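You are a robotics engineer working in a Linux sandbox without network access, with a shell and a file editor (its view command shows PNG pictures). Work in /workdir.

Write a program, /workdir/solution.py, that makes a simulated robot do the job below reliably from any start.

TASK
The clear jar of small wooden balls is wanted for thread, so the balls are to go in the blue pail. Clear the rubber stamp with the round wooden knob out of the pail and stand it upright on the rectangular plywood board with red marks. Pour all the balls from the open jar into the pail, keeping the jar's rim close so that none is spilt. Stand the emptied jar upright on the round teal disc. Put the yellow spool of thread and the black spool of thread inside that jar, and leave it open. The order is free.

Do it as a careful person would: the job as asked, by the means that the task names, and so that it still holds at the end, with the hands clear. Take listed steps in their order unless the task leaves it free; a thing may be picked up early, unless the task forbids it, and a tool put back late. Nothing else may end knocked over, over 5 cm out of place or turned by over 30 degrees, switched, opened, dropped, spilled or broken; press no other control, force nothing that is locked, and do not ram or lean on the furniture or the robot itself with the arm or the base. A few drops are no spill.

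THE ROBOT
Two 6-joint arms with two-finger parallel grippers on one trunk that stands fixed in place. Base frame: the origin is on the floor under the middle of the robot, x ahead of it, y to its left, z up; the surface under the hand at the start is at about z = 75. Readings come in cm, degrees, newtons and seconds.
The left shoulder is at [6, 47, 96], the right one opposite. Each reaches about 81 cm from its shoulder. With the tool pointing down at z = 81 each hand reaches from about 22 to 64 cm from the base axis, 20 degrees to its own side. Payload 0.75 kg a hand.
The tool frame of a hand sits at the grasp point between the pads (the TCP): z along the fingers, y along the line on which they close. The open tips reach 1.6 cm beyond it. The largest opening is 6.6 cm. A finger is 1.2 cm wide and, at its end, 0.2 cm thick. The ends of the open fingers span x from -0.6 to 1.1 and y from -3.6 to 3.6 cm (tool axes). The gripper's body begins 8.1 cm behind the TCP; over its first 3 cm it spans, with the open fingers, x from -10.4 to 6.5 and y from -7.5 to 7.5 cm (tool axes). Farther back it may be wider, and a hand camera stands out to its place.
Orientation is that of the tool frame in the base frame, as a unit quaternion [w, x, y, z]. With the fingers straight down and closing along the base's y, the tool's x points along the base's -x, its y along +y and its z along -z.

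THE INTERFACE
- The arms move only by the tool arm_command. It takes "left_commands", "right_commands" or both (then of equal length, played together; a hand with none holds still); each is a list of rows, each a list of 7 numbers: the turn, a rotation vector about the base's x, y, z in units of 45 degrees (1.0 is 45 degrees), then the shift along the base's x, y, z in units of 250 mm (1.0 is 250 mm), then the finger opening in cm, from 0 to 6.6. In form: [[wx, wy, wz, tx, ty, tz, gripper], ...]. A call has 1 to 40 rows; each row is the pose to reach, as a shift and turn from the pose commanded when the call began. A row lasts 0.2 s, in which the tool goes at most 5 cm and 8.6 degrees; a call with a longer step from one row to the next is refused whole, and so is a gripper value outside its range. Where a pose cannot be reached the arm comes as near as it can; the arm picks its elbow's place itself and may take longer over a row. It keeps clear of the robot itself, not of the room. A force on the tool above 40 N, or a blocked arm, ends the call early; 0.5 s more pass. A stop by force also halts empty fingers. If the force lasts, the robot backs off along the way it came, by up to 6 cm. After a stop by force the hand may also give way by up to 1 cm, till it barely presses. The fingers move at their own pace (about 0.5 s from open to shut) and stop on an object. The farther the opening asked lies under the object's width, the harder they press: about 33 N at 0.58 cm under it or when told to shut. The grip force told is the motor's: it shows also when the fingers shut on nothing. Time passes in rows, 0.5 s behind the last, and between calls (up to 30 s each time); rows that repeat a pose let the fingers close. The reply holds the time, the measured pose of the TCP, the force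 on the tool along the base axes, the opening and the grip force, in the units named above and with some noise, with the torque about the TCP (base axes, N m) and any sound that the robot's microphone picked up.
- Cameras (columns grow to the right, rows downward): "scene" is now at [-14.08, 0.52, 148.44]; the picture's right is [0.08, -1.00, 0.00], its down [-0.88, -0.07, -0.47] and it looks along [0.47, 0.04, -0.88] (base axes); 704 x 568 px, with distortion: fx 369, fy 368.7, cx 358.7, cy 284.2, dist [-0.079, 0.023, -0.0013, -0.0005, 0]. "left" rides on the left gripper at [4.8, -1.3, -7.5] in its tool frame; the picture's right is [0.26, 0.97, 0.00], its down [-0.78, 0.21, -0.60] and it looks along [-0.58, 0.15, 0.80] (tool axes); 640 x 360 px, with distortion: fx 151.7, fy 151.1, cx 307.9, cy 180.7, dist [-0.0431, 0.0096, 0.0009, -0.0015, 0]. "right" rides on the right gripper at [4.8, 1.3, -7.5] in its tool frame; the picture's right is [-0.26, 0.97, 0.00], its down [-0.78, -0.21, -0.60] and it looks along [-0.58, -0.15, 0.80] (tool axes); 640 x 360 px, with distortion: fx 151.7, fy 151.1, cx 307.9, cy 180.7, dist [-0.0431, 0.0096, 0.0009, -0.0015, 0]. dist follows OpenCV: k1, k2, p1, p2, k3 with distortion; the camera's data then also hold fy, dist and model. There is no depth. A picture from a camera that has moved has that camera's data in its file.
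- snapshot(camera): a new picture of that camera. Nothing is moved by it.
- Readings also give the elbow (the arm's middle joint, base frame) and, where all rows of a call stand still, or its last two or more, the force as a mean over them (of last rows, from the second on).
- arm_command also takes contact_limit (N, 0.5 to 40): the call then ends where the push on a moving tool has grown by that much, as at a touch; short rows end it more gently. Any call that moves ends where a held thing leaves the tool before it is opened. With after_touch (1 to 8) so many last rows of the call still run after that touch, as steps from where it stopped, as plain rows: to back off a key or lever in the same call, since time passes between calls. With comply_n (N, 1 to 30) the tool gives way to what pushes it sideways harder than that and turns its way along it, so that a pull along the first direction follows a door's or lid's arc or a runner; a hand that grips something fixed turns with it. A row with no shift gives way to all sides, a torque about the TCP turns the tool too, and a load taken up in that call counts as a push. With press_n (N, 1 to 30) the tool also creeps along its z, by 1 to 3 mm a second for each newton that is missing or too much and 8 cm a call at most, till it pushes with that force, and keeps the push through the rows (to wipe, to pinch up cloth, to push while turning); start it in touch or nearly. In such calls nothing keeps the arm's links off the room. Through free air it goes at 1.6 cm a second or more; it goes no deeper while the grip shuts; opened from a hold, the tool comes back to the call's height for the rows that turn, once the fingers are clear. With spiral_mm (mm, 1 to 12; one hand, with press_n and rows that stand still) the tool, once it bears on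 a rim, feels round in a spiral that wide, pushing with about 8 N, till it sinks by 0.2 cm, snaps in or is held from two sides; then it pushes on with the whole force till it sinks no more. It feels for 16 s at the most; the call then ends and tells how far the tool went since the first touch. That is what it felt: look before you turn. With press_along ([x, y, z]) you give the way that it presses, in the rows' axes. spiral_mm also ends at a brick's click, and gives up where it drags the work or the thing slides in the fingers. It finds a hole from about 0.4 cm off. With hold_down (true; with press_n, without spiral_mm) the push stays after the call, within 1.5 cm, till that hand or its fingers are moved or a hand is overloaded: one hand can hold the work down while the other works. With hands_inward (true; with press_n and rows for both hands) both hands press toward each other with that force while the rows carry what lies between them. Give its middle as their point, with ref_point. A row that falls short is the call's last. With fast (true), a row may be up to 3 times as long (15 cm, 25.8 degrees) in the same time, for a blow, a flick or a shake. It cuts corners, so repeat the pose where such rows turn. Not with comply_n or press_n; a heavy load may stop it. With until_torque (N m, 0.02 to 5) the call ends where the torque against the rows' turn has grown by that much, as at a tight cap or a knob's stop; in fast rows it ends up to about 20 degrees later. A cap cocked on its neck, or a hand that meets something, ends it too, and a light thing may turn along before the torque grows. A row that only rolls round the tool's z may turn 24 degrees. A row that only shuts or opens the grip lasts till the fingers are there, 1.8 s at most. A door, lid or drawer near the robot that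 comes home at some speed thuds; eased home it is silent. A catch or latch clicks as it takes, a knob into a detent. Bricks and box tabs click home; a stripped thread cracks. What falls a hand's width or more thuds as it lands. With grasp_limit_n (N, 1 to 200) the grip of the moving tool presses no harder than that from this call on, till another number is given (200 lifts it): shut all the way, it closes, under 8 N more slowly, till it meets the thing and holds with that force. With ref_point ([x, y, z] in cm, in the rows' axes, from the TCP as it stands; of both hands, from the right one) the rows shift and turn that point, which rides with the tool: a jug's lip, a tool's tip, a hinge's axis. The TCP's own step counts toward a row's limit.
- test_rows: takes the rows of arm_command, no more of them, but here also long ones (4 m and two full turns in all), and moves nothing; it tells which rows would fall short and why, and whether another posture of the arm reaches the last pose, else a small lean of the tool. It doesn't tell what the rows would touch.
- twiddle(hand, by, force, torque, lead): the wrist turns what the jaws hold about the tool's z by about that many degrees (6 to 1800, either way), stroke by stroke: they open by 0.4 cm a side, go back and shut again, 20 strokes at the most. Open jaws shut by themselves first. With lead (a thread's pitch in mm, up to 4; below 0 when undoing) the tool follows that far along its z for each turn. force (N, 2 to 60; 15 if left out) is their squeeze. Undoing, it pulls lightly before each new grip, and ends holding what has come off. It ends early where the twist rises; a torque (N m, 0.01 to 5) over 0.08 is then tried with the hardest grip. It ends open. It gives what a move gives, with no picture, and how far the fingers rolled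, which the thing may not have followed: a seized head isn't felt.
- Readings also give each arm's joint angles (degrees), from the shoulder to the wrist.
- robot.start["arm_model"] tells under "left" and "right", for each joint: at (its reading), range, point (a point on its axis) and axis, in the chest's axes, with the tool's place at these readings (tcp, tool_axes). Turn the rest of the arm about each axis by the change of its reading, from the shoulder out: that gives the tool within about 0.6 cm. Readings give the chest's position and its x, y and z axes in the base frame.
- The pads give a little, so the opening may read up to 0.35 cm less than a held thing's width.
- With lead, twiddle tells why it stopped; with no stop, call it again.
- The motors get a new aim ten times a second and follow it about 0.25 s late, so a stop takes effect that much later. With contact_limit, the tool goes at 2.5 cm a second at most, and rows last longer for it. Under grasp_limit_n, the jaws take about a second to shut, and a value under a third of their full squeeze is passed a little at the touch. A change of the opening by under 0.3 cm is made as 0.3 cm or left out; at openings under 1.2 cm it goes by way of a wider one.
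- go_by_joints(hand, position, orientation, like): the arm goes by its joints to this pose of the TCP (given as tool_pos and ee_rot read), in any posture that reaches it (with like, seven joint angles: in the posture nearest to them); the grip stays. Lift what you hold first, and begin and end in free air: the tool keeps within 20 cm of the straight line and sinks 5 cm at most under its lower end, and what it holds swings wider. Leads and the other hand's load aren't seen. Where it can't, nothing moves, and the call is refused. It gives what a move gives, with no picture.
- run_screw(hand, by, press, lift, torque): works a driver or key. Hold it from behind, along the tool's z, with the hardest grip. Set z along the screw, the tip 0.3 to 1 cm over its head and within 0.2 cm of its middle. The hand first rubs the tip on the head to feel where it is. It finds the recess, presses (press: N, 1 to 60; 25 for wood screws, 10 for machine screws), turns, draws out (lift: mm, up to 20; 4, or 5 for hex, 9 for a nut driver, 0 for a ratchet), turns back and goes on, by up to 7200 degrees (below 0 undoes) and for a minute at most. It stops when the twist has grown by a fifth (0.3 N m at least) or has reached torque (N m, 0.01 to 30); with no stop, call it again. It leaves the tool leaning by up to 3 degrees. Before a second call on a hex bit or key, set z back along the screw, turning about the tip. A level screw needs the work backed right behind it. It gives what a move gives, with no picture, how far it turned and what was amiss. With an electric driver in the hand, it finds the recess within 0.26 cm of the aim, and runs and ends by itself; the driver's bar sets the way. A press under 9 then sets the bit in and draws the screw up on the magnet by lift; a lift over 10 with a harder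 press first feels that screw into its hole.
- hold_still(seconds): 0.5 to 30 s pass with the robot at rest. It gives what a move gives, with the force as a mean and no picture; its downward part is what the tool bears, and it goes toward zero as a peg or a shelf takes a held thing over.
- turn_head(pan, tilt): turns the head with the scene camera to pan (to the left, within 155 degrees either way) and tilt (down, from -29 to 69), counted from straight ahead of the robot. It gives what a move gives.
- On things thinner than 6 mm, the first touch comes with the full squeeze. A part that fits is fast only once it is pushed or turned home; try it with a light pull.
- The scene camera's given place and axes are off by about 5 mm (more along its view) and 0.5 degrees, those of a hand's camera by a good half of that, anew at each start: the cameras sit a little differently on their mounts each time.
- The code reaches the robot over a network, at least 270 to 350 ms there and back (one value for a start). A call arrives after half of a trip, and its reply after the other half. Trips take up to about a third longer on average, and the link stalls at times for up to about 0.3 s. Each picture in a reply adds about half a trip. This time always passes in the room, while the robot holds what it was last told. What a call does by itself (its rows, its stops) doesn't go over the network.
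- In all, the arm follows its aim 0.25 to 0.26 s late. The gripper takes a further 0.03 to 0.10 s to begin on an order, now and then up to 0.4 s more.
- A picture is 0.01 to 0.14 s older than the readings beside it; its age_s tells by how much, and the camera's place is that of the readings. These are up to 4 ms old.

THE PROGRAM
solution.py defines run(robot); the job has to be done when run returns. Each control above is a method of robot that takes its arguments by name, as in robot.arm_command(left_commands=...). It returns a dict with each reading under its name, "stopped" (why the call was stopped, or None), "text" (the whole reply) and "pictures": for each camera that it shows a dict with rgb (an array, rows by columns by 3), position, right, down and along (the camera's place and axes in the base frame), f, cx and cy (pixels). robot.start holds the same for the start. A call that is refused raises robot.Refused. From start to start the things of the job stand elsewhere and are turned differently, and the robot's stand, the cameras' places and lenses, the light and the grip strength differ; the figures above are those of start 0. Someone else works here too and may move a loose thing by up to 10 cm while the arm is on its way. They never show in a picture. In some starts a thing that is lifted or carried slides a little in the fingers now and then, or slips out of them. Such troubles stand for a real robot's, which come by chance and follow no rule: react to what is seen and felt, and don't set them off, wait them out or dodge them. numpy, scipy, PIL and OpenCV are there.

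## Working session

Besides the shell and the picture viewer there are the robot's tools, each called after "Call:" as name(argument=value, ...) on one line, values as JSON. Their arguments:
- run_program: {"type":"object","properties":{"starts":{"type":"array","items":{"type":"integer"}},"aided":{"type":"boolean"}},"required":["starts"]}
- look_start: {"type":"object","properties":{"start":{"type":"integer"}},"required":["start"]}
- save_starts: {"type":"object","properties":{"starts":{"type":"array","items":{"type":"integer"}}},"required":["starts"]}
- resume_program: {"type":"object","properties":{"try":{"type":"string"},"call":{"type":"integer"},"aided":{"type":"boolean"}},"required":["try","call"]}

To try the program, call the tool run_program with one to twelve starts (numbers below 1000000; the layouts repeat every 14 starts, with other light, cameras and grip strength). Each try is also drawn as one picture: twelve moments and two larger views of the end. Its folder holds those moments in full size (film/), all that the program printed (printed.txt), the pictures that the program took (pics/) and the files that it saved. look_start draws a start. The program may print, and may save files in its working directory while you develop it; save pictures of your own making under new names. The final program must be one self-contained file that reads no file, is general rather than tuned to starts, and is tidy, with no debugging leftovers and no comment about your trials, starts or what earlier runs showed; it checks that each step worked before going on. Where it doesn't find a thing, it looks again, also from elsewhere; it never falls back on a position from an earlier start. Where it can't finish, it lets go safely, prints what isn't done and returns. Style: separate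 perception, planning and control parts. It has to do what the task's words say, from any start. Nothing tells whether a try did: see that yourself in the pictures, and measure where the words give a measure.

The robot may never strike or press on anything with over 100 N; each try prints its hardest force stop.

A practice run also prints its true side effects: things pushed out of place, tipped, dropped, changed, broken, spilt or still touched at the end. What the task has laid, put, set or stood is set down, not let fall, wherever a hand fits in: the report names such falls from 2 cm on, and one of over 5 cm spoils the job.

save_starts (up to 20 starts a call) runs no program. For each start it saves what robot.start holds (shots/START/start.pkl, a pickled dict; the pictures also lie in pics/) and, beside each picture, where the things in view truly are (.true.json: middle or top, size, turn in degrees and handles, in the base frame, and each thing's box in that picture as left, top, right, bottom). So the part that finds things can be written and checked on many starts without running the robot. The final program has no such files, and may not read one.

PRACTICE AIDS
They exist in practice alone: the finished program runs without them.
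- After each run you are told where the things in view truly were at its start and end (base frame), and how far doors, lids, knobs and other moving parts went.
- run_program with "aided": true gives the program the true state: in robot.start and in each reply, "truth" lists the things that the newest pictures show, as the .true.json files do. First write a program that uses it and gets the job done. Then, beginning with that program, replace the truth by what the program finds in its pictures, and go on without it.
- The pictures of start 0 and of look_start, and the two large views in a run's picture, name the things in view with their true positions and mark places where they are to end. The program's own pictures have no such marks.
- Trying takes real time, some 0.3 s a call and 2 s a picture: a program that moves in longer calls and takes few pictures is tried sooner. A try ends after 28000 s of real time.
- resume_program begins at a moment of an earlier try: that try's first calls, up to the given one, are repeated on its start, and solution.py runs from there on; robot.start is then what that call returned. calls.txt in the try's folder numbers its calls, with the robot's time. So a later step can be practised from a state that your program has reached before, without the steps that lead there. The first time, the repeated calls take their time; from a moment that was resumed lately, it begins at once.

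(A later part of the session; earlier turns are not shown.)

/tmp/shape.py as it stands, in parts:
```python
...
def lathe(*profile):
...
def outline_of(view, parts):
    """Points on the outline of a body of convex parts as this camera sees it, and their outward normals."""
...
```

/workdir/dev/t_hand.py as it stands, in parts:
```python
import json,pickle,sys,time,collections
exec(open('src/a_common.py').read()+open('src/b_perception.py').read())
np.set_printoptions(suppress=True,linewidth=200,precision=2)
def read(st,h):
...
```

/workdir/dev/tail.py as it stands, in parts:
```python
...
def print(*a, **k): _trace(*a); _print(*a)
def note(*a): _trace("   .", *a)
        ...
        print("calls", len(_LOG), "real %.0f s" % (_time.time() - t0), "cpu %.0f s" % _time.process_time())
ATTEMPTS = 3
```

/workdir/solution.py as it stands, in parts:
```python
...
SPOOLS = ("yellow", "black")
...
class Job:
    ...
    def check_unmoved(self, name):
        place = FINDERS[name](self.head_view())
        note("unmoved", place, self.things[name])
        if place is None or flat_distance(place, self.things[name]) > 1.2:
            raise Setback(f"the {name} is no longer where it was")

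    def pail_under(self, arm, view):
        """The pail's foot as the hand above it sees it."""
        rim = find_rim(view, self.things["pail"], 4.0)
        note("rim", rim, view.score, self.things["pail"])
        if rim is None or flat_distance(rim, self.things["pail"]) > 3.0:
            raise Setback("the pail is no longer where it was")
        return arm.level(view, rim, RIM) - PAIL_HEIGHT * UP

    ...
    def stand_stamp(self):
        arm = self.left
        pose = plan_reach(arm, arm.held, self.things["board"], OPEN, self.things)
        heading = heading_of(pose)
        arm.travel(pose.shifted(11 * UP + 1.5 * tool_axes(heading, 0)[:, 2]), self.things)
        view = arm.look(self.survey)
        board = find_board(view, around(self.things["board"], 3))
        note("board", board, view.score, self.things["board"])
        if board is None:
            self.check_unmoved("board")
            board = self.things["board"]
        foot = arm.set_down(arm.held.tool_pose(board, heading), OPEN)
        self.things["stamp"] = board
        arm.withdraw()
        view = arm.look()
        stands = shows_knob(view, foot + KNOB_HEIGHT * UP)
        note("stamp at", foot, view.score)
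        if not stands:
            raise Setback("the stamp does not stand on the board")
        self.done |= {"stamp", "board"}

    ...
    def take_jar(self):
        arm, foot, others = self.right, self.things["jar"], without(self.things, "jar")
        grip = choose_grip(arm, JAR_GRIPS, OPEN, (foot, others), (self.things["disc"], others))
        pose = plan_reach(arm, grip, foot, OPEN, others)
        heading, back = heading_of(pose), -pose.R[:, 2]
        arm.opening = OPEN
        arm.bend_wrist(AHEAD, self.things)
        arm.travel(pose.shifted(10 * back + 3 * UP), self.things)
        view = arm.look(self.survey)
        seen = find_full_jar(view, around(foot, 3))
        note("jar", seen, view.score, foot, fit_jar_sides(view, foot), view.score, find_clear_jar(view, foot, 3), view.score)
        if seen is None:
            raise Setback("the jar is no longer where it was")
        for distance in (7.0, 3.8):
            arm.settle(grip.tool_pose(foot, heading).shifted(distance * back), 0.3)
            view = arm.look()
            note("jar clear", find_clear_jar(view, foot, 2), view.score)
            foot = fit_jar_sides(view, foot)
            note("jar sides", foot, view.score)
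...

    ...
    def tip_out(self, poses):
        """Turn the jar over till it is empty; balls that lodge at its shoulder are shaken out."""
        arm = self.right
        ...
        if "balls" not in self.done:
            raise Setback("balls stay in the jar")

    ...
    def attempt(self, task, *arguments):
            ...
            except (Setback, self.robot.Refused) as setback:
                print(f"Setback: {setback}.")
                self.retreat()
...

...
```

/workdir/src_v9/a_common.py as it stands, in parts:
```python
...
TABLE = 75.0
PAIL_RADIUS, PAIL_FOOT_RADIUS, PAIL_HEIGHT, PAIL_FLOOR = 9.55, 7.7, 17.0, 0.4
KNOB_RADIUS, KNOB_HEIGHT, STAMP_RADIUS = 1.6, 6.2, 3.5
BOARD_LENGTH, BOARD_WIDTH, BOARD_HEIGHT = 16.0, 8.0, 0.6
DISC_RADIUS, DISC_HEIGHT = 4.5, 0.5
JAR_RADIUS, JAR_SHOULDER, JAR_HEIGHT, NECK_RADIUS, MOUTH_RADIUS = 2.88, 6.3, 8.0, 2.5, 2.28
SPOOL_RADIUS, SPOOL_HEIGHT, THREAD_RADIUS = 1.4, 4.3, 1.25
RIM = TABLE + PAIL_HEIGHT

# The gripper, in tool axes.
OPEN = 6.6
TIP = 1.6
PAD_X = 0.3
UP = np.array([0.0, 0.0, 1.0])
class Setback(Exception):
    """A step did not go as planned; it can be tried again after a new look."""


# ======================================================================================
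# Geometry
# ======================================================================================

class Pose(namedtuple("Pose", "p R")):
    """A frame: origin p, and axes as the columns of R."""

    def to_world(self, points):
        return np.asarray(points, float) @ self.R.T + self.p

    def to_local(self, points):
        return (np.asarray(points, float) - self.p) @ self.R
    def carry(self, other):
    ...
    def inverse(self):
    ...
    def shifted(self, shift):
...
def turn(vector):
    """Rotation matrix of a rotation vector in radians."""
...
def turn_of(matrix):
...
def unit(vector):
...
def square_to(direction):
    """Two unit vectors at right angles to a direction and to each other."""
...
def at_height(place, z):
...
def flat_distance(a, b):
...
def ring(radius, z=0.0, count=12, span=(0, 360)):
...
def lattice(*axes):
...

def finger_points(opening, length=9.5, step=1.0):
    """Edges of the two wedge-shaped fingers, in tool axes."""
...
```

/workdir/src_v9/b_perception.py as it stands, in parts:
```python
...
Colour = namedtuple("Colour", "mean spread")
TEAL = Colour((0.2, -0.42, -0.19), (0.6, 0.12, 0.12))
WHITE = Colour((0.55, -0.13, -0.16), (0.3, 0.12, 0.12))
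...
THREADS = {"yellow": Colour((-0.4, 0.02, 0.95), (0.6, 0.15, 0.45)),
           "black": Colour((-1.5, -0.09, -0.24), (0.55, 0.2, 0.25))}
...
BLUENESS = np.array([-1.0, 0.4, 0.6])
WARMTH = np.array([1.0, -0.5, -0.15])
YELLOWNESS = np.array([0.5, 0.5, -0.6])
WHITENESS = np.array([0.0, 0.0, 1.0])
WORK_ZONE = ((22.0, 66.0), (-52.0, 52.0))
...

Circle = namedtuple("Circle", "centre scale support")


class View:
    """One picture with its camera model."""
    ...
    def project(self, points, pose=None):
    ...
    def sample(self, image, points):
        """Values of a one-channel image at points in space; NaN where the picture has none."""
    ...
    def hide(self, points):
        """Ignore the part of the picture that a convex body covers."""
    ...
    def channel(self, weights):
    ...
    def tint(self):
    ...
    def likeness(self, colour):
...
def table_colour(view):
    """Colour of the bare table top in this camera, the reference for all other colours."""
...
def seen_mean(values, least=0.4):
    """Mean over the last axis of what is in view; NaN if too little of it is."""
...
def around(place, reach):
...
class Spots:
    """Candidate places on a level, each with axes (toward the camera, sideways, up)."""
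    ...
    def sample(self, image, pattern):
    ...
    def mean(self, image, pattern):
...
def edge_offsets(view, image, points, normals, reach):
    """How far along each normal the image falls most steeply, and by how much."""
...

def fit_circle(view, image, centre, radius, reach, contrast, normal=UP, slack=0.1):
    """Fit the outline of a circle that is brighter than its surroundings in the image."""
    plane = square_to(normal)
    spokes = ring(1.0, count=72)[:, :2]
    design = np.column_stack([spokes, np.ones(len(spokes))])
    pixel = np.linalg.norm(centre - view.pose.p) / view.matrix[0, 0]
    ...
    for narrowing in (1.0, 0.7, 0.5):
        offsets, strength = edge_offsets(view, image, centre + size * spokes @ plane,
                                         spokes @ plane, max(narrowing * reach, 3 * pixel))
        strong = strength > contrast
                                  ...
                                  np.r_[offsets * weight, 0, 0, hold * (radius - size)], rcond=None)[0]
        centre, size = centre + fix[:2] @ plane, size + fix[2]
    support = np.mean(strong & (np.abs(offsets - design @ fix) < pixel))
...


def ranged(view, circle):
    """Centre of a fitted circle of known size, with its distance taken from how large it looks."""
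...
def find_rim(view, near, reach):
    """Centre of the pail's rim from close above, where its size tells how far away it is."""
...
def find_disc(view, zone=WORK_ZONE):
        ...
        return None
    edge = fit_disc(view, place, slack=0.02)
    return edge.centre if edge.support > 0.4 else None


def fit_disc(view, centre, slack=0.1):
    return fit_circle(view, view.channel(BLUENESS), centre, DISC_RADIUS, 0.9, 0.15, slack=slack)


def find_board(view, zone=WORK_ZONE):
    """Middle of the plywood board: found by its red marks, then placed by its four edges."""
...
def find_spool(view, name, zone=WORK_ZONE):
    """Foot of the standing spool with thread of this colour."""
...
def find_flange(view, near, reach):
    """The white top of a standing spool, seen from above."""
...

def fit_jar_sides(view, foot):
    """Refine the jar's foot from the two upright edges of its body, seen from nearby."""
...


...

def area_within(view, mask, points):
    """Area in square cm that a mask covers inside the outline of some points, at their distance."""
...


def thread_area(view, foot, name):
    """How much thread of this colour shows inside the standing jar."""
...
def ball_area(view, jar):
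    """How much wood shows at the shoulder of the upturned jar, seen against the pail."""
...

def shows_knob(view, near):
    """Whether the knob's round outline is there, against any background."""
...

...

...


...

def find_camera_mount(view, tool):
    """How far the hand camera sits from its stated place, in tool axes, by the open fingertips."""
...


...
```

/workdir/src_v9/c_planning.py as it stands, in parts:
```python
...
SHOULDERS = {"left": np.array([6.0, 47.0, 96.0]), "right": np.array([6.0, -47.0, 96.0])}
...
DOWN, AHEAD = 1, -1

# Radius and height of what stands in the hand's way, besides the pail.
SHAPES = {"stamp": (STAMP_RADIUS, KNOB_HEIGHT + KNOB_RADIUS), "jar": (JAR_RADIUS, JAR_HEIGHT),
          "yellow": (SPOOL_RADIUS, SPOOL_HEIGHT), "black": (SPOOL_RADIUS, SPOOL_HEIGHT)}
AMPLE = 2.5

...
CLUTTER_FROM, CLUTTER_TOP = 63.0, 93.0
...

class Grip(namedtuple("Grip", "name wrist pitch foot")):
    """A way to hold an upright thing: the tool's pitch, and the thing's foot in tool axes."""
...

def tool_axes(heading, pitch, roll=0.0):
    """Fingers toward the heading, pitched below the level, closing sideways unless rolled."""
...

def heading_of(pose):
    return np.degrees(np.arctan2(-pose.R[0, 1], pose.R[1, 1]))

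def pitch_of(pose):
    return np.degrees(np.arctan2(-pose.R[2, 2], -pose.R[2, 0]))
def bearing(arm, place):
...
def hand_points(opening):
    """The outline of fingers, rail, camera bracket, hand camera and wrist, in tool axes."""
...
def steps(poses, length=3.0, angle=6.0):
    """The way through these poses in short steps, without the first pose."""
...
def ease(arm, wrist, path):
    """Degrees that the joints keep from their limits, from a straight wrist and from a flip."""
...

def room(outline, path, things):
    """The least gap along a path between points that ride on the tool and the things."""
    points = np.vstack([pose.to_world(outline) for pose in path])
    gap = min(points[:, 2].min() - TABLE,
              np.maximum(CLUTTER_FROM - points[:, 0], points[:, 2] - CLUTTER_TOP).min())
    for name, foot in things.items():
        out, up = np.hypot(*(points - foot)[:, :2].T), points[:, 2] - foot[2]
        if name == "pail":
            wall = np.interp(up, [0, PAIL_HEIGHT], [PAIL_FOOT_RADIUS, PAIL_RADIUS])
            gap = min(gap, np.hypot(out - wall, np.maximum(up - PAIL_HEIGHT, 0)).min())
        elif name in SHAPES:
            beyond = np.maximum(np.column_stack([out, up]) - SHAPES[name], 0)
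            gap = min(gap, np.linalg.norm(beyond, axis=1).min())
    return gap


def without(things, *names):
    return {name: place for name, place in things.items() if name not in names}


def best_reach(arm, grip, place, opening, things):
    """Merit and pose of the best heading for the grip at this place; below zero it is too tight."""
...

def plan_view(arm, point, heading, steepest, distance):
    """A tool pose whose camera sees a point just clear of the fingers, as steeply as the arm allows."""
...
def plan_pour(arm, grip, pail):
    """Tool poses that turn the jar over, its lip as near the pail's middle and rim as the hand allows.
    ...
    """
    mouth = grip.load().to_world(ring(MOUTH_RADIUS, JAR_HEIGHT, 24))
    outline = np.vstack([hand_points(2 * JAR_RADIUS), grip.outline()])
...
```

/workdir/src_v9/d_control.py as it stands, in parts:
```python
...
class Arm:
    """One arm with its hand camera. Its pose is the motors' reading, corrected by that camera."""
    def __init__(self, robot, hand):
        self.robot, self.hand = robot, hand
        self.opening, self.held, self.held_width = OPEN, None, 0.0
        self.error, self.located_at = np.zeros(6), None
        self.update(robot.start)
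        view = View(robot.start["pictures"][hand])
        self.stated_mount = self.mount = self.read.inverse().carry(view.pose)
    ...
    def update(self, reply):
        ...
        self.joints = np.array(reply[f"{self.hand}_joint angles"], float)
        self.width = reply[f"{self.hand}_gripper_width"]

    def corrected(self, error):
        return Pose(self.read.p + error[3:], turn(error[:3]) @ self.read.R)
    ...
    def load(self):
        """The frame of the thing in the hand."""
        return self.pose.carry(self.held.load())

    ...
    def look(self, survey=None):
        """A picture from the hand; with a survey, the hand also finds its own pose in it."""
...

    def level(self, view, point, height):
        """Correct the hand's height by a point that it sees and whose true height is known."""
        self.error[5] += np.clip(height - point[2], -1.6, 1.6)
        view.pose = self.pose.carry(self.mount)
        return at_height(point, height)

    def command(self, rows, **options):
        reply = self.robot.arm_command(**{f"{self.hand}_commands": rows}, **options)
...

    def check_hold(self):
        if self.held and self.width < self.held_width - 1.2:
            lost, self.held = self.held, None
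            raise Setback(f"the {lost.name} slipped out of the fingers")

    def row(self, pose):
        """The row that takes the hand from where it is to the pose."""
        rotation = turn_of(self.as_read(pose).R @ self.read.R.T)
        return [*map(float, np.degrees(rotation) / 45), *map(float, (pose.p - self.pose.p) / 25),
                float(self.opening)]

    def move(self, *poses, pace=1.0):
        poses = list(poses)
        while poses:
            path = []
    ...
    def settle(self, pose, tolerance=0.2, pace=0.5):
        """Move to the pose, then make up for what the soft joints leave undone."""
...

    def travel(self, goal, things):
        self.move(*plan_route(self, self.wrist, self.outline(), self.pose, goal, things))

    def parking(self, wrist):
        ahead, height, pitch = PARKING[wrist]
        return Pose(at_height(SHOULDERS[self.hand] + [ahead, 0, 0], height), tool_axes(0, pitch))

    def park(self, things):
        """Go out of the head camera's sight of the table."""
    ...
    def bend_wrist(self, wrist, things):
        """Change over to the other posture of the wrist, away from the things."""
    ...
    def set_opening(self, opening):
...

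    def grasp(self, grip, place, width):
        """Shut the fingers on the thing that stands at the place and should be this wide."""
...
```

```bash
cd /workdir && python3 - <<'E'
import re
def sub(path, old, new):
    s=open(path).read(); assert s.count(old)==1,(path,old[:60],s.count(old)); open(path,'w').write(s.replace(old,new))
def cut(path, first, nxt, new=""):
    s=open(path).read(); a=s.index(first); b=s.index(nxt,a) if nxt else len(s); open(path,'w').write(s[:a]+new+s[b:])
A='src/a_common.py'
sub(A,'KNOB_RADIUS, KNOB_HEIGHT, STAMP_RADIUS = 1.6, 6.2, 3.5','STAMP_LENGTH, STAMP_WIDTH, STAMP_HEIGHT, STAMP_BLOCK = 6.2, 3.2, 7.8, 1.85\nKNOB_RADIUS, KNOB_HEIGHT = 1.55, 6.2')
sub(A,'RIM = TABLE + PAIL_HEIGHT\n','RIM = TABLE + PAIL_HEIGHT\nSPOOLS = ("yellow", "black")\n')
sub(A,'''    """A step did not go as planned; it can be tried again after a new look."""
''','''    """A step did not go as planned; it can be tried again after a new look."""


class Slip(Setback):
    """A thing has left the fingers above this place."""

    def __init__(self, name, place):
        super().__init__(f"the {label(name)} slipped out of the fingers")
        self.name, self.place = name, place


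def label(name):
    return f"{name} spool" if name in SPOOLS else name
''')
sub(A,'''def finger_points(''','''def lathe(*profile):
    """Points on a round body whose profile is given as pairs of radius and height."""
    return np.vstack([ring(radius, z, 32) for radius, z in profile])


def finger_points(''')
open(A,'a').write('''
# A thing in its own frame, which has z up from its foot: the radius and height of the space it takes,
# half its thickness when it lies, and its convex parts.
Body = namedtuple("Body", "radius height flank parts")
BODIES = {
    "stamp": Body(3.5, STAMP_HEIGHT, STAMP_WIDTH / 2, [
        np.vstack([lattice([-1.55, 1.55], [-2.85, 2.85], [0.45, STAMP_BLOCK]),
                   lattice([-1.35, 1.35], [-3.05, 3.05], [0.45, STAMP_BLOCK]),
                   lattice([-1.4, 1.4], [-2.85, 2.85], [0.05])]),
        lathe((0.72, STAMP_BLOCK), (0.72, 3.7)),
        lathe((0.75, 3.7), (1.3, 5.2), *[(KNOB_RADIUS * np.cos(a), KNOB_HEIGHT + KNOB_RADIUS * np.sin(a))
                                         for a in np.radians(np.arange(-20, 91, 10))])]),
    "jar": Body(JAR_RADIUS, JAR_HEIGHT, JAR_RADIUS,
                [lathe((JAR_RADIUS, 0.1), (JAR_RADIUS, JAR_SHOULDER), (NECK_RADIUS, JAR_HEIGHT))]),
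    **dict.fromkeys(SPOOLS, Body(SPOOL_RADIUS, SPOOL_HEIGHT, SPOOL_RADIUS,
                                 [lathe((SPOOL_RADIUS, 0.0), (SPOOL_RADIUS, SPOOL_HEIGHT))]))}


def standing(foot, heading=0.0):
    return Pose(np.asarray(foot, float), turn(np.radians(heading) * UP))


def tipped(name, place, heading, tilt=90.0):
    """The frame of a thing that has tipped toward the heading and has its middle over the place."""
    axes = turn(np.radians(heading) * UP) @ turn([0, np.radians(tilt), 0])
    body = BODIES[name]
    return Pose(place - body.height / 2 * axes[:, 2] * [1, 1, 0] - body.flank * axes[2, 0] * UP, axes)


def place_of(name, thing):
    """The point of a thing's support that lies under its middle."""
    body = BODIES[name]
    return thing.p + body.height / 2 * thing.R[:, 2] * [1, 1, 0] + body.flank * thing.R[2, 0] * UP


def is_upright(thing):
    return thing.R[2, 2] > 0.9


def heading_of(pose):
    """The direction of a tool that closes sideways, or the one in which a thing has tipped."""
    return np.degrees(np.arctan2(-pose.R[0, 1], pose.R[1, 1]))

''')
sub(A,'STAMP_LENGTH, STAMP_WIDTH, STAMP_HEIGHT, STAMP_BLOCK = 6.2, 3.2, 7.8, 1.85\nKNOB_RADIUS, KNOB_HEIGHT = 1.55, 6.2','STAMP_WIDTH, STAMP_BLOCK, STAMP_HEIGHT, KNOB_RADIUS, KNOB_HEIGHT = 3.2, 1.85, 7.8, 1.55, 6.2')

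B='src/b_perception.py'
sub(B,'TEAL = Colour(','BARE = Colour((0.0, 0.0, 0.0), (0.25, 0.07, 0.07))\nTEAL = Colour(')
sub(B,'WARMTH = np.array([1.0, -0.5, -0.15])\n','')
sub(B,'Circle = namedtuple("Circle", "centre scale support")\n','Circle = namedtuple("Circle", "centre scale support")\nMatch = namedtuple("Match", "score pose")\n')
cut(B,'def fit_jar_sides(','def area_within(','''def outline_of(view, parts):
    """Points on the outline of a body of convex parts as this camera sees it, and their outward normals."""
    sight = unit(np.vstack(parts).mean(0) - view.pose.p)
    plane, hulls, rims = square_to(sight), [], []
    for part in parts:
        rays = part - view.pose.p
        depth = rays @ sight
        flat = (rays @ plane.T / depth[:, None]).astype(np.float32)
        corners = cv2.convexHull(flat, returnPoints=False).ravel()
        loop = np.r_[corners, corners[0]]
        length = np.r_[0, np.cumsum(np.linalg.norm(np.diff(flat[loop], axis=0), axis=1))]
        marks = np.arange(0, length[-1], 0.35 / depth.mean())
        even = np.column_stack([np.interp(marks, length, column)
                                for column in np.column_stack([flat, part / depth[:, None], 1 / depth])[loop].T])
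        along = unit(np.roll(even[:, :2], -1, 0) - np.roll(even[:, :2], 1, 0))
        rims.append(np.column_stack([even[:, :2], even[:, 2:5] / even[:, 5:],
                                     np.column_stack([along[:, 1], -along[:, 0]]) @ plane]))
        hulls.append(flat[corners])
    free = np.array([row for own, rim in enumerate(rims) for row in rim
                     if all(cv2.pointPolygonTest(hull, tuple(row[:2]), False) < 0
                            for other, hull in enumerate(hulls) if other != own)])
    return free[:, 2:5], free[:, 5:]


def any_edges(view):
    """A judge of shifted outlines: how well edges of any colour run along them."""
    down, right = np.gradient(cv2.GaussianBlur(view.tint() * [1, 3, 3], (0, 0), 1.0), axis=(0, 1))
    size = np.sqrt((right ** 2 + down ** 2).sum(2)) + 1e-9
    field = ((right + 1j * down) ** 2).sum(2) / size / (size + 0.02)

    def judge(points, normals, shifts):
        along = view.project(points + 0.05 * np.cross(normals, unit(points - view.pose.p))) - view.project(points)
        wanted, places = (unit(along) @ [1j, -1]) ** 2, shifts[:, None] + points
        return seen_mean(view.sample(field.real, places) * wanted.real
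                         + view.sample(field.imag, places) * wanted.imag, 0.6)
    return judge


def glass_edges(view):
    """A judge of shifted outlines: how much darker it is just inside them, as behind glass."""
    brightness = cv2.GaussianBlur(view.tint()[..., 0], (0, 0), 0.5)

    def judge(points, normals, shifts):
        inner, outer = (view.sample(brightness, shifts[:, None] + points + k * normals) for k in (-0.15, 0.15))
        return np.nan_to_num(np.clip(outer - inner, -0.1, 0.2)).mean(1)
    return judge


def match_body(view, judge, name, poses, reach, depth=0.0):
    """The pose whose outline fits best, shifted within reach on its level and within depth off it."""
    def best(poses, span, rises):
        matches = []
        for pose in poses:
            points, normals = outline_of(view, [pose.to_world(part) for part in BODIES[name].parts])
            sight = points.mean(0) - view.pose.p
            shifts = lattice(span, span, rises) @ np.array([[1, 0, 0], [0, 1, 0], sight / sight[2]])
            scores = np.nan_to_num(judge(points, normals, shifts))
            matches.append(Match(scores.max(), pose.shifted(shifts[scores.argmax()])))
        return max(matches, key=lambda match: match.score)

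    rough = best(poses, np.arange(-reach, reach, 0.25), [0]).pose
    middle = place_of(name, rough)
    spun = [standing(middle, angle).carry(rough.shifted(-middle))
            for angle in (range(-6, 7, 3) if len(poses) > 1 else [0])]
    match = best(spun, np.arange(-0.49, 0.5, 0.07), np.arange(-depth, depth + 0.01, 0.2))
    view.score = match.score
    return match


def find_clear_jar(view, near, reach):
    """Foot of the standing jar, by its outline."""
    match = match_body(view, glass_edges(view), "jar", [standing(near)], reach)
    return match.pose.p if match.score > 0.07 else None


def find_stamp(view, near, reach):
    """Frame of the stamp, whether it stands, leans or lies; its size tells how far away it is."""
    poses = ([standing(near, heading) for heading in range(0, 180, 12)]
             + [tipped("stamp", near, heading, tilt) for heading in range(0, 360, 12) for tilt in (90, 70, 50)])
    match = match_body(view, any_edges(view), "stamp", poses, reach, 1.4)
    return match.pose if match.score > 0.46 else None


def find_lying_spool(view, name, zone, depth=0.0):
    """Frame of the spool with thread of this colour when it lies on its side."""
    thread, white = view.likeness(THREADS[name]), view.likeness(WHITE)
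    spots = Spots(view, zone, 0.3, TABLE + SPOOL_RADIUS)
    patch = spots.mean(thread, ring(0.7, count=8)) - 2 * spots.mean(thread, ring(3.2, count=16))
    ends = np.nan_to_num([spots.sample(white, ring(radius, count=16)) for radius in (1.9, 2.2, 2.5)]).max((0, 2))
    place = spots.best(patch * np.minimum(2 * ends, 1), 0.3)
    if place is None:
        return None
    poses = [tipped(name, at_height(place, TABLE), heading) for heading in range(0, 180, 12)]
    match = match_body(view, any_edges(view), name, poses, 1.0, depth)
    return match.pose if match.score > 0.4 else None


def find_free_places(view, zone):
    """Places with nothing but bare table around them."""
    spots = Spots(view, zone, 2.0, TABLE)
    bare = spots.sample(view.likeness(BARE), np.vstack([ring(radius, count=20) for radius in (1, 2.5, 4, 5.5)]))
    return spots.places[(np.nan_to_num(bare) > 0.1).mean(1) > 0.95]


''')
cut(B,'def shows_knob(','def find_camera_mount(')
sub(B,'''    edge = fit_disc(view, place, slack=0.02)
    return edge.centre if edge.support > 0.4 else None


def fit_disc(view, centre, slack=0.1):
    return fit_circle(view, view.channel(BLUENESS), centre, DISC_RADIUS, 0.9, 0.15, slack=slack)
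''','''    edge = fit_circle(view, view.channel(BLUENESS), place, DISC_RADIUS, 0.9, 0.15, slack=0.02)
    return edge.centre if edge.support > 0.4 else None
''')
sub(B,'def fit_circle(view, image, centre, radius, reach, contrast, normal=UP, slack=0.1):\n    """Fit the outline of a circle that is brighter than its surroundings in the image."""\n    plane = square_to(normal)\n    spokes = ring(1.0, count=72)[:, :2]\n    design = np.column_stack([spokes, np.ones(len(spokes))])',
      'def fit_circle(view, image, centre, radius, reach, contrast, slack=0.1):\n    """Fit the outline of a level circle that is brighter than its surroundings in the image."""\n    spokes = ring(1.0, count=72)\n    design = spokes + UP')
sub(B,'''edge_offsets(view, image, centre + size * spokes @ plane,
                                         spokes @ plane, max(narrowing * reach, 3 * pixel))''','''edge_offsets(view, image, centre + size * spokes, spokes,
                                         max(narrowing * reach, 3 * pixel))''')
sub(B,'centre + fix[:2] @ plane, size + fix[2]','centre + fix * [1, 1, 0], size + fix[2]')

C='src/c_planning.py'
cut(C,"# Radius and height of what stands in the hand's way",'AMPLE = 2.5','# The gap that the hand keeps on its way from place to place.\n')
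cut(C,'class Grip(','def tool_axes(','''# Where a lying thing can be pinched, in its own frame, and the hand's turn from its axis there.
PINCHES = {"stamp": [((0, 0, KNOB_HEIGHT), 0), ((0, 0, KNOB_HEIGHT), 180),
                     ((-0.3, 2.4, STAMP_BLOCK / 2), 90), ((-0.3, -2.4, STAMP_BLOCK / 2), -90)],
           **dict.fromkeys(SPOOLS, [((0, 0, SPOOL_HEIGHT / 2), 0), ((0, 0, SPOOL_HEIGHT / 2), 180)])}
PINCH_DEPTH, PINCH_OPENING = 0.9, 6.0


class Grip(namedtuple("Grip", "name wrist load")):
    """A way to hold a thing; load is the thing's frame in tool axes."""

    def at(self, thing):
        """The tool's pose when the thing has this frame."""
        return thing.carry(self.load.inverse())

    def outline(self):
        body = BODIES[self.name]
        return self.load.to_world(np.vstack([ring(body.radius, z) for z in np.linspace(0, body.height, 5)]))


def grips(name, wrist, pitches, height, depth):
    """Grips that put the point at this height on an upright thing's axis this far along the fingers."""
    return [Grip(name, wrist, pinching(height * UP, 0, pitch, depth).inverse()) for pitch in pitches]


def pinching(point, heading, pitch, depth):
    axes = tool_axes(heading, pitch)
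    return Pose(point - axes @ [PAD_X, 0, depth], axes)


''')
cut(C,'def heading_of(','def pitch_of(')
cut(C,'def room(','def without(','''def room(outline, path, things):
    """The least gap along a path between points that ride on the tool and the things."""
    points = np.array([pose.to_world(outline) for pose in path])
    gap = min(points[..., 2].min() - TABLE,
              np.maximum(CLUTTER_FROM - points[..., 0], points[..., 2] - CLUTTER_TOP).min())
    for name, foot in things.items():
        out, up = np.linalg.norm((points - foot)[..., :2], axis=-1), points[..., 2] - foot[2]
        if name == "pail":
            side = np.sign([[flat_distance(pose.p, foot) - PAIL_RADIUS] for pose in path])
            off = side * (out - np.interp(up, [0, PAIL_HEIGHT], [PAIL_FOOT_RADIUS, PAIL_RADIUS]))
            gap = min(gap, np.where(up < PAIL_HEIGHT, off, np.hypot(off, up - PAIL_HEIGHT)).min())
        elif name in BODIES:
            gap = min(gap, np.hypot(np.maximum(out - BODIES[name].radius, 0),
                                    np.maximum(up - BODIES[name].height, 0)).min())
    return gap


''')
cut(C,'def best_reach(','def plan_view(','''def retreat_from(pose):
    """The pose straight above from which the hand is free to turn, even out of the pail."""
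    return Pose(at_height(pose.p, max(pose.p[2] + 5, RIM - 3)), pose.R)


def merit_of(arm, wrist, outline, path, things, least):
    """How well a path suits the arm and the room around it; below zero it is too tight."""
    gap = room(outline, path, things)
    spare = ease(arm, wrist, path) if gap >= least else -1
    return 1 + min(gap, 2.0) + min(spare, 8) / 16 + min(spare, 24) / 60 if spare >= 0 else -1.0


def best_reach(arm, grip, place, opening, things):
    """Merit and frame of the best heading for the grip on a thing that stands at this place."""
    outline, options = hand_points(opening), []
    for swing in range(-140, 141, 10):
        thing = standing(place, bearing(arm, place) + swing)
        pose = grip.at(thing)
        back = [pose.shifted(-8 * pose.R[:, 2])] if grip.wrist == AHEAD else []
        path = [*back, pose, *steps([pose, retreat_from(pose)])]
        options.append((merit_of(arm, grip.wrist, outline, path, things, 0.4) - abs(swing) / 150, thing))
    return max(options, key=lambda option: option[0])


def plan_reach(arm, grip, place, opening, things):
    merit, thing = best_reach(arm, grip, place, opening, things)
    if merit < 0:
        raise Setback(f"there is no room for the hand with the {label(grip.name)}")
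    return thing


def choose_grip(arm, candidates, opening, *sites):
    """The grip that suits all sites (place, things around it); earlier candidates are preferred."""
    scores = [min(best_reach(arm, grip, place, opening, things)[0] for place, things in sites)
              - 0.15 * rank for rank, grip in enumerate(candidates)]
    return candidates[int(np.argmax(scores))]


def plan_route(arm, wrist, outline, start, goal, things):
    """Up, across at the lowest height that clears everything, and down; None if there is no way.

    Up there the fingers are raised as far as the joints need it. Failing that, the way is a slope.
    """
    steepest, (low, high) = max(pitch_of(start), pitch_of(goal)), sorted([start.p[2], goal.p[2]])
    at_ends = ease(arm, wrist, [start]), ease(arm, wrist, [goal])
    for needed in np.minimum([6.0, 0.5], min(at_ends) - 0.5):
        for height in np.r_[high + np.arange(0, 32, 2), np.arange(high - 3, low - 3, -3)]:
            for pitch in steepest - np.arange(0, 42, 3):
                across = [Pose(at_height(end.p, max(height, end.p[2])),
                               tool_axes(heading_of(end), min(pitch_of(end), pitch))) for end in (start, goal)]
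                if room(outline, across[:1] + steps(across), things) < AMPLE:
                    break
                if ease(arm, wrist, steps([start, *across, goal])) >= needed:
                    return across + [goal]
    return None


def low_hand_points():
    """The hand without its fingertips, which come close to the support of a lying thing."""
    points = hand_points(PINCH_OPENING)
    return points[points[:, 2] < TIP - 2]


def plan_righting(arm, name, place, heading, things):
    """For a thing that lies here: a grip, the frame to take it in and the frame to stand it in, or None."""
    height, options = BODIES[name].height - BODIES[name].flank, []
    for grip, spin in zip(grips(name, DOWN, (40, 135), height, PINCH_DEPTH), (0, 180)):
        thing = tipped(name, place, heading).carry(standing(np.zeros(3), spin))
        goal = standing(place, heading + spin)
        start, end = grip.at(thing), grip.at(goal)
        path = [start, *steps([start, retreat_from(start), retreat_from(end), end])]
        options.append((merit_of(arm, DOWN, low_hand_points(), path, things, 1.2), (grip, thing, goal)))
    merit, plan = max(options, key=lambda option: option[0])
    return plan if merit > 2.5 else None


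def plan_pinch(arm, name, thing, things):
    """A grip from above on a thing that has tipped over; the closing fingers draw it to their middle."""
    outline, options = low_hand_points(), []
    for site, swing in PINCHES[name]:
        for skew, pitch, aside in lattice((0, -15, 15, -30, 30), (90, 80, 70, 64, 58, 52), (0, -0.5, 0.5, -1, 1)):
            pose = pinching(thing.to_world(site), heading_of(thing) + swing + skew, pitch, PINCH_DEPTH)
            pose = pose.shifted(aside * pose.R[:, 1])
            merit = merit_of(arm, DOWN, outline, [pose, *steps([pose, retreat_from(pose)])], things, -0.3)
            options.append((merit - abs(skew) / 100 - abs(aside) / 4, pose))
    merit, pose = max(options, key=lambda option: option[0])
    if merit < 0:
        raise Setback(f"the {label(name)} lies where the hand cannot take it")
    return Grip(name, DOWN, pose.inverse().carry(thing))


def plan_relaying(arm, name, thing, free_places, things):
    """A grip, and the frames to take and to lay a tipped thing in, so that it can then be stood up."""
    grip = plan_pinch(arm, name, thing, things)
    outline = np.vstack([hand_points(PINCH_OPENING), grip.outline()])
    for place in sorted(free_places, key=lambda place: abs(flat_distance(place, SHOULDERS[arm.hand]) - 36)):
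        for heading in bearing(arm, place) + np.array([90, -90, 70, -70, 110, -110]):
            goal = tipped(name, place, heading)
            end = grip.at(goal)
            if (all(plan_righting(arm, name, place, heading + skew, things) for skew in (0, -15, 15))
                    and merit_of(arm, DOWN, low_hand_points(), [end, retreat_from(end)], things, 1.2) > 2.5
                    and plan_route(arm, DOWN, outline, retreat_from(grip.at(thing)), retreat_from(end), things)):
                return grip, thing, goal
    raise Setback(f"there is no free place to stand the {label(name)} up")


''')
sub(C,'mouth = grip.load().to_world(','mouth = grip.load.to_world(')

D='src/d_control.py'
sub(D,'''        self.opening, self.held, self.held_width = OPEN, None, 0.0
''','''        self.opening, self.held = OPEN, None
        self.held_width, self.taken_at, self.slid = 0.0, None, False
''')
sub(D,'''        self.width = reply[f"{self.hand}_gripper_width"]
''','''        self.width = reply[f"{self.hand}_gripper_width"]
        self.squeeze = reply[f"{self.hand}_gripper_force"]
''')
sub(D,'return self.pose.carry(self.held.load())','return self.pose.carry(self.held.load)')
cut(D,'    def level(','    def command(','''    def level(self, view, point, height):
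        """Correct the hand's height by a point that it sees and whose true height is known."""
        self.error[5] += np.clip(height - point[2], -1.6, 1.6)
        view.pose = self.pose.carry(self.mount)
        return at_height(point, height)

''')
cut(D,'    def check_hold(','    def row(','''    def check_hold(self):
        """Notice by the fingers' opening and squeeze that the held thing has slid or is gone."""
        if not self.held or (abs(self.width - self.held_width) < 0.35 and self.squeeze > 5):
            return
        self.update(self.robot.hold_still(seconds=0.5))
        name = self.held.name
        if self.width < 1.0:
            self.held = None
            raise Slip(name, at_height(self.pose.p, TABLE))
        if abs(self.width - self.held_width) >= 0.35 and not self.slid:
            self.held_width, self.slid = self.width, True
            raise Setback(f"the {label(name)} has slid in the fingers")

''')
cut(D,'    def travel(','    def parking(','''    def travel(self, goal, things):
        route = plan_route(self, self.wrist, self.outline(), self.pose, goal, things)
        if route is None:
            raise Setback(f"there is no free way for the {self.hand} hand")
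        self.move(*route)

''')
cut(D,'    def grasp(',None,'''    def grasp(self, grip, thing, widths):
        """Shut the fingers on the thing; their opening must then lie between the two widths."""
        before = self.opening
        self.set_opening(0.0)
        if not widths[0] < self.width < widths[1]:
            self.set_opening(before)
            raise Setback(f"the fingers did not take the {label(grip.name)}")
        load = self.pose.inverse().carry(thing)
        self.held = grip._replace(load=load.shifted((grip.load.p - load.p) * [0, 1, 0]))
        self.held_width, self.taken_at, self.slid = self.width, self.pose, False

    def release(self, opening):
        self.held = None
        self.set_opening(opening)

    def sink(self, pose, start):
        """Go down from this far above the pose in small steps; True if something holds the hand up."""
        self.settle(pose.shifted((start + 1.8) * UP), 0.5)
        self.move(pose.shifted(start * UP), pace=0.5)
        behind = 0.0
        while behind < 0.6 and self.pose.p[2] > pose.p[2] + 0.1:
            height = self.pose.p[2]
            step = min(0.35, height - pose.p[2])
            self.move(Pose(at_height(pose.p, height - step), pose.R))
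            behind = max(behind + step - 1.3 * (height - self.pose.p[2]), 0.0)
        return behind >= 0.6

    def set_down(self, pose, early=1.8):
        """Lower the held thing till it bears on its support, at most this much above the pose, and let go."""
        if not self.sink(pose.shifted(-2 * UP), early + 2):
            raise Setback(f"the {label(self.held.name)} finds nothing to stand on")
        if self.pose.p[2] > pose.p[2] + early + 0.2:
            raise Setback(f"the {label(self.held.name)} meets something on its way down")
        thing = self.load()
        self.release(OPEN)
        self.withdraw()
        return thing

    def put_back(self, things):
        """Set the held thing down where it was taken."""
        if flat_distance(self.pose.p, self.taken_at.p) > 3:
            self.travel(self.taken_at.shifted(7 * UP), without(things, self.held.name))
        return self.set_down(self.taken_at, 3.5 if self.slid else 1.8)

    def withdraw(self):
        """Take the fingers off the thing between them, or lift what they hold."""
        pose = self.pose
        if self.wrist == DOWN:
            self.move(retreat_from(pose), pace=0.5)
        else:
            self.move(pose.shifted(5 * UP if self.held else -6 * pose.R[:, 2]), pace=0.5)
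''')
E
cat > src/e_job.py <<'E'

# ======================================================================================
# The job
# ======================================================================================

STAMP_GRIPS = grips("stamp", DOWN, (81, 76, 70, 62), KNOB_HEIGHT, PINCH_DEPTH)
JAR_GRIPS = grips("jar", AHEAD, (30, 35, 40), 4.7, -0.5)
SPOOL_PITCHES, SPOOL_OVERLAP = (90, 82, 74, 66, 58), 0.9
STAMP_OPENING, SPOOL_OPENING = 5.4, 4.8

# The fingertips stay this far above the jar's rim: in its mouth they have no room to open.
ABOVE_MOUTH = 0.15

# How far off the middle the stamp may stand on the board, and the jar on the disc.
ON_BOARD, ON_DISC = 2.2, 1.8

GOALS = {"stamp": "standing the stamp on the board", "balls": "pouring the balls into the pail",
         "jar": "standing the jar on the disc",
         **{name: f"putting the {label(name)} in the jar" for name in SPOOLS}}
ATTEMPTS = 8


class Job:
    def __init__(self, robot):
        self.robot = robot
        self.arms = self.left, self.right = Arm(robot, "left"), Arm(robot, "right")
        self.things, self.seen, self.done = {}, {}, set()
        self.survey = None
        robot.turn_head(pan=0, tilt=50)

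    # Looking.

    def head_view(self):
        view = View(self.robot.snapshot(camera="scene")["pictures"]["scene"])
        view.table = table_colour(view) if self.survey is None else self.survey.table
        return view

    def find(self, name, view):
        """The frame of a thing in this view, which is also noted; None if it does not show."""
        if name in SPOOLS:
            thing = self.find_loose_spool(name, view)
        else:
            if name == "jar" and "balls" in self.done:
                place = find_clear_jar(view, self.things["jar"], 12.0)
            else:
                place = {"pail": find_pail, "board": find_board, "disc": find_disc, "jar": find_full_jar}[name](view)
            thing = None if place is None else standing(place)
        if thing is not None:
            self.seen[name] = thing
            self.things[name] = place_of(name, thing) if name in SPOOLS else thing.p
            if name == "jar" and "balls" in self.done:
                self.done |= {spool for spool in SPOOLS if thread_area(view, thing.p, spool) > 0.5}
                note("thread", [thread_area(view, thing.p, spool) for spool in SPOOLS])
        return thing

    def find_loose_spool(self, name, view):
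        foot = find_spool(view, name)
        thing = standing(foot) if foot is not None else find_lying_spool(view, name, WORK_ZONE)
        if thing is None or ("jar" in self.seen and flat_distance(thing.p, self.things["jar"]) < 4.2):
            return None
        return thing

    def look_around(self):
        """Survey the table with both hands out of the way, and strike off what no longer holds."""
        for arm in self.arms:
            arm.park(self.things)
        self.survey, self.seen = self.head_view(), {}
        held = {arm.held.name for arm in self.arms if arm.held}
        for name in ("pail", "board", "disc", "jar", *SPOOLS):
            if name in SPOOLS and name in self.done:
                self.things.pop(name, None)
            elif name not in held:
                self.find(name, self.survey)
        if "stamp" in self.done and flat_distance(self.things["stamp"], self.things["board"]) > ON_BOARD + 1:
            self.done.remove("stamp")
        self.done.discard("jar")
        if "balls" in self.done and "jar" not in held:
            if flat_distance(self.need("jar").p, self.things["disc"]) < ON_DISC:
                self.things["jar"][2] = TABLE + DISC_HEIGHT
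                self.done.add("jar")
        note("things", {k: v[:2].round(1).tolist() for k, v in self.things.items()}, "unseen", set(self.things) - set(self.seen), sorted(self.done))

    def need(self, name):
        """The frame of a thing; if the survey does not show it, a hand looks from several places."""
        if name not in self.seen:
            arm = self.left if self.right.held or (name == "board" and not self.left.held) else self.right
            arm.bend_wrist(DOWN, self.things)
            for y in (-34, -16, 2):
                spot = np.array([42.0, y if arm is self.right else -y, TABLE])
                arm.travel(plan_view(arm, spot, bearing(arm, spot), 58, 38), self.things)
                if self.find(name, arm.look(self.survey)) is not None:
                    break
            arm.park(self.things)
        if name not in self.seen:
            raise Setback(f"the {label(name)} is not to be seen")
        return self.seen[name]

    def check_unmoved(self, name):
        before = self.things[name]
        if self.find(name, self.head_view()) is None or flat_distance(before, self.things[name]) > 1.2:
            raise Setback(f"the {name} is no longer where it was")

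    def pail_under(self, arm, view):
        """The pail's foot as the hand above it sees it."""
        rim = find_rim(view, self.things["pail"], 6.0)
        note("rim", rim, view.score, self.things["pail"])
        if rim is None or flat_distance(rim, self.things["pail"]) > 5.5:
            raise Setback("the pail is no longer where it was")
        return arm.level(view, rim, RIM) - PAIL_HEIGHT * UP

    def support(self, place):
        """The place at the height of what lies under it."""
        for name, radius, height in (("pail", PAIL_FOOT_RADIUS, PAIL_FLOOR), ("disc", DISC_RADIUS, DISC_HEIGHT),
                                     ("board", BOARD_WIDTH / 2, BOARD_HEIGHT)):
            if name in self.things and flat_distance(place, self.things[name]) < radius:
                return at_height(place, TABLE + height)
        return at_height(place, TABLE)

    def sight(self, arm, view, name, near, reach, upright=False):
        """The frame of the stamp or a spool as a hand sees it from above; None if it is not there."""
        if name == "stamp":
            thing = find_stamp(view, near, reach)
        elif upright:
            flange = find_flange(view, near + SPOOL_HEIGHT * UP, reach)
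            thing = flange and standing(ranged(view, flange) - SPOOL_HEIGHT * UP)
        else:
            thing = find_lying_spool(view, name, around(near, reach), 1.4)
        note("sight", name, view.score, thing and (place_of(name, thing), round(heading_of(thing)), round(np.degrees(np.arccos(min(thing.R[2, 2], 1))))))
        if thing is None:
            return None
        place = place_of(name, thing)
        self.things[name] = arm.level(view, place, self.support(place)[2])
        return thing.shifted(self.things[name] - place)

    # Taking things from above.

    def take(self, arm, grip, thing, opening, heights):
        """Close in on a thing from above, looking again at each height, then pinch and lift it."""
        name, place = grip.name, place_of(grip.name, thing)
        arm.opening = opening
        if flat_distance(arm.pose.p, grip.at(thing).p) > 12 or abs(turn_of(arm.pose.R.T @ grip.at(thing).R)).max() > 0.3:
            arm.travel(grip.at(thing).shifted((heights[0] + 2) * UP), self.things)
        for height, reach, survey in zip(heights, (2.5, 1.5), (self.survey if name in SPOOLS else None, None)):
            arm.settle(grip.at(thing).shifted(height * UP), 0.5)
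            seen = self.sight(arm, arm.look(survey), name, place, reach, is_upright(thing))
            if seen is None or is_upright(seen) != is_upright(thing):
                raise Setback(f"the {label(name)} is no longer where it was")
            thing, place = thing.shifted(self.things[name] - place), self.things[name]
        arm.settle(grip.at(thing))
        arm.grasp(grip, thing, (2.0 if is_upright(thing) else 1.2, 3.5))
        del self.things[name]
        arm.withdraw()

    def raise_up(self, arm, name, thing):
        """Stand a tipped thing up, or first lay it where there is room for that."""
        others, place = without(self.things, name), place_of(name, thing)
        plan = abs(thing.R[2, 2]) < 0.1 and plan_righting(arm, name, place, heading_of(thing), others)
        if not plan:
            corners = np.array(list(self.things.values()))
            zone = np.column_stack([corners.min(0) - [0, 8, 0], corners.max(0) + [0, 8, 0]])[:2]
            plan = plan_relaying(arm, name, thing, find_free_places(self.survey, zone), others)
        grip, thing, goal = plan
        note("raise", place_of(name, goal), is_upright(goal), heading_of(grip.at(thing)) - bearing(arm, place), pitch_of(grip.at(thing)), grip.load.inverse().p)
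        self.take(arm, grip, thing, PINCH_OPENING, (8.0, 3.2))
        arm.travel(retreat_from(arm.held.at(goal)), self.things)
        arm.set_down(arm.held.at(goal))
        self.things[name] = place_of(name, goal)

    # The stamp.

    def clear_stamp(self):
        arm = self.left
        self.need("pail")
        self.need("board")
        if not arm.held:
            stamp = self.seek_stamp()
            if not is_upright(stamp):
                self.raise_up(arm, "stamp", stamp)
                return
            others = without(self.things, "stamp")
            grip = choose_grip(arm, STAMP_GRIPS, STAMP_OPENING, (stamp.p, others))
            self.take(arm, grip, plan_reach(arm, grip, stamp.p, STAMP_OPENING, others), STAMP_OPENING, (9.0, 3.2))
        self.stand_stamp()

    def seek_stamp(self):
        """Look for the stamp where it was last, in the pail, on the board and then round about."""
        arm, pail = self.left, self.things["pail"]
        last = self.things.get("stamp", pail)
        places = [pail if flat_distance(last, pail) < PAIL_RADIUS else last]
        for place in (pail, self.things["board"], *(last + ring(12.0, count=6))):
            if min(flat_distance(place, other) for other in places) > 6:
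                places.append(place)
        arm.opening = OPEN
        for place in places:
            pose = plan_view(arm, at_height(place, TABLE + KNOB_HEIGHT), bearing(arm, place), 72, 28)
            if plan_route(arm, DOWN, arm.outline(), arm.pose, pose, self.things) and ease(arm, DOWN, [pose]) > 0:
                arm.travel(pose, self.things)
                view = arm.look(self.survey)
                if place is pail:
                    place = self.things["pail"] = self.pail_under(arm, view)
                stamp = self.sight(arm, view, "stamp", self.support(place), 7.0)
                if stamp is not None:
                    return stamp
        raise Setback("the stamp is not to be seen")

    def stand_stamp(self):
        arm = self.left
        goal = plan_reach(arm, arm.held, self.things["board"], OPEN, self.things)
        arm.travel(arm.held.at(goal).shifted(11 * UP + 1.5 * goal.R[:, 0]), self.things)
        board = find_board(arm.look(self.survey), around(goal.p, 3))
        note("board", board, goal.p)
        if board is None:
            self.check_unmoved("board")
            board = goal.p
        self.things["stamp"] = at_height(arm.set_down(arm.held.at(Pose(board, goal.R))).p, board[2])
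        stamp = self.sight(arm, arm.look(), "stamp", self.things["stamp"], 5.0)
        if stamp is None or not is_upright(stamp) or flat_distance(stamp.p, board) > ON_BOARD:
            raise Setback("the stamp does not stand on the board")
        self.things["stamp"] = goal.p + stamp.p - board
        self.done.add("stamp")

    # The jar.

    def empty_jar(self):
        self.need("pail")
        self.need("disc")
        if not self.right.held:
            self.take_jar(self.support(self.need("jar").p))
        if "balls" not in self.done:
            self.pour()
        self.stand_jar()

    def take_jar(self, foot):
        arm, others = self.right, without(self.things, "jar")
        grip = choose_grip(arm, JAR_GRIPS, OPEN, (foot, others), (self.things["disc"], others))
        jar = plan_reach(arm, grip, foot, OPEN, others)
        back = -grip.at(jar).R[:, 2]
        arm.opening = OPEN
        arm.bend_wrist(AHEAD, self.things)
        arm.travel(grip.at(jar).shifted(10 * back + 3 * UP), self.things)
        for reach, survey, distance in ((3.5, self.survey, 7.0), (2.0, None, 3.8), (1.5, None, 2.6)):
            view = arm.look(survey)
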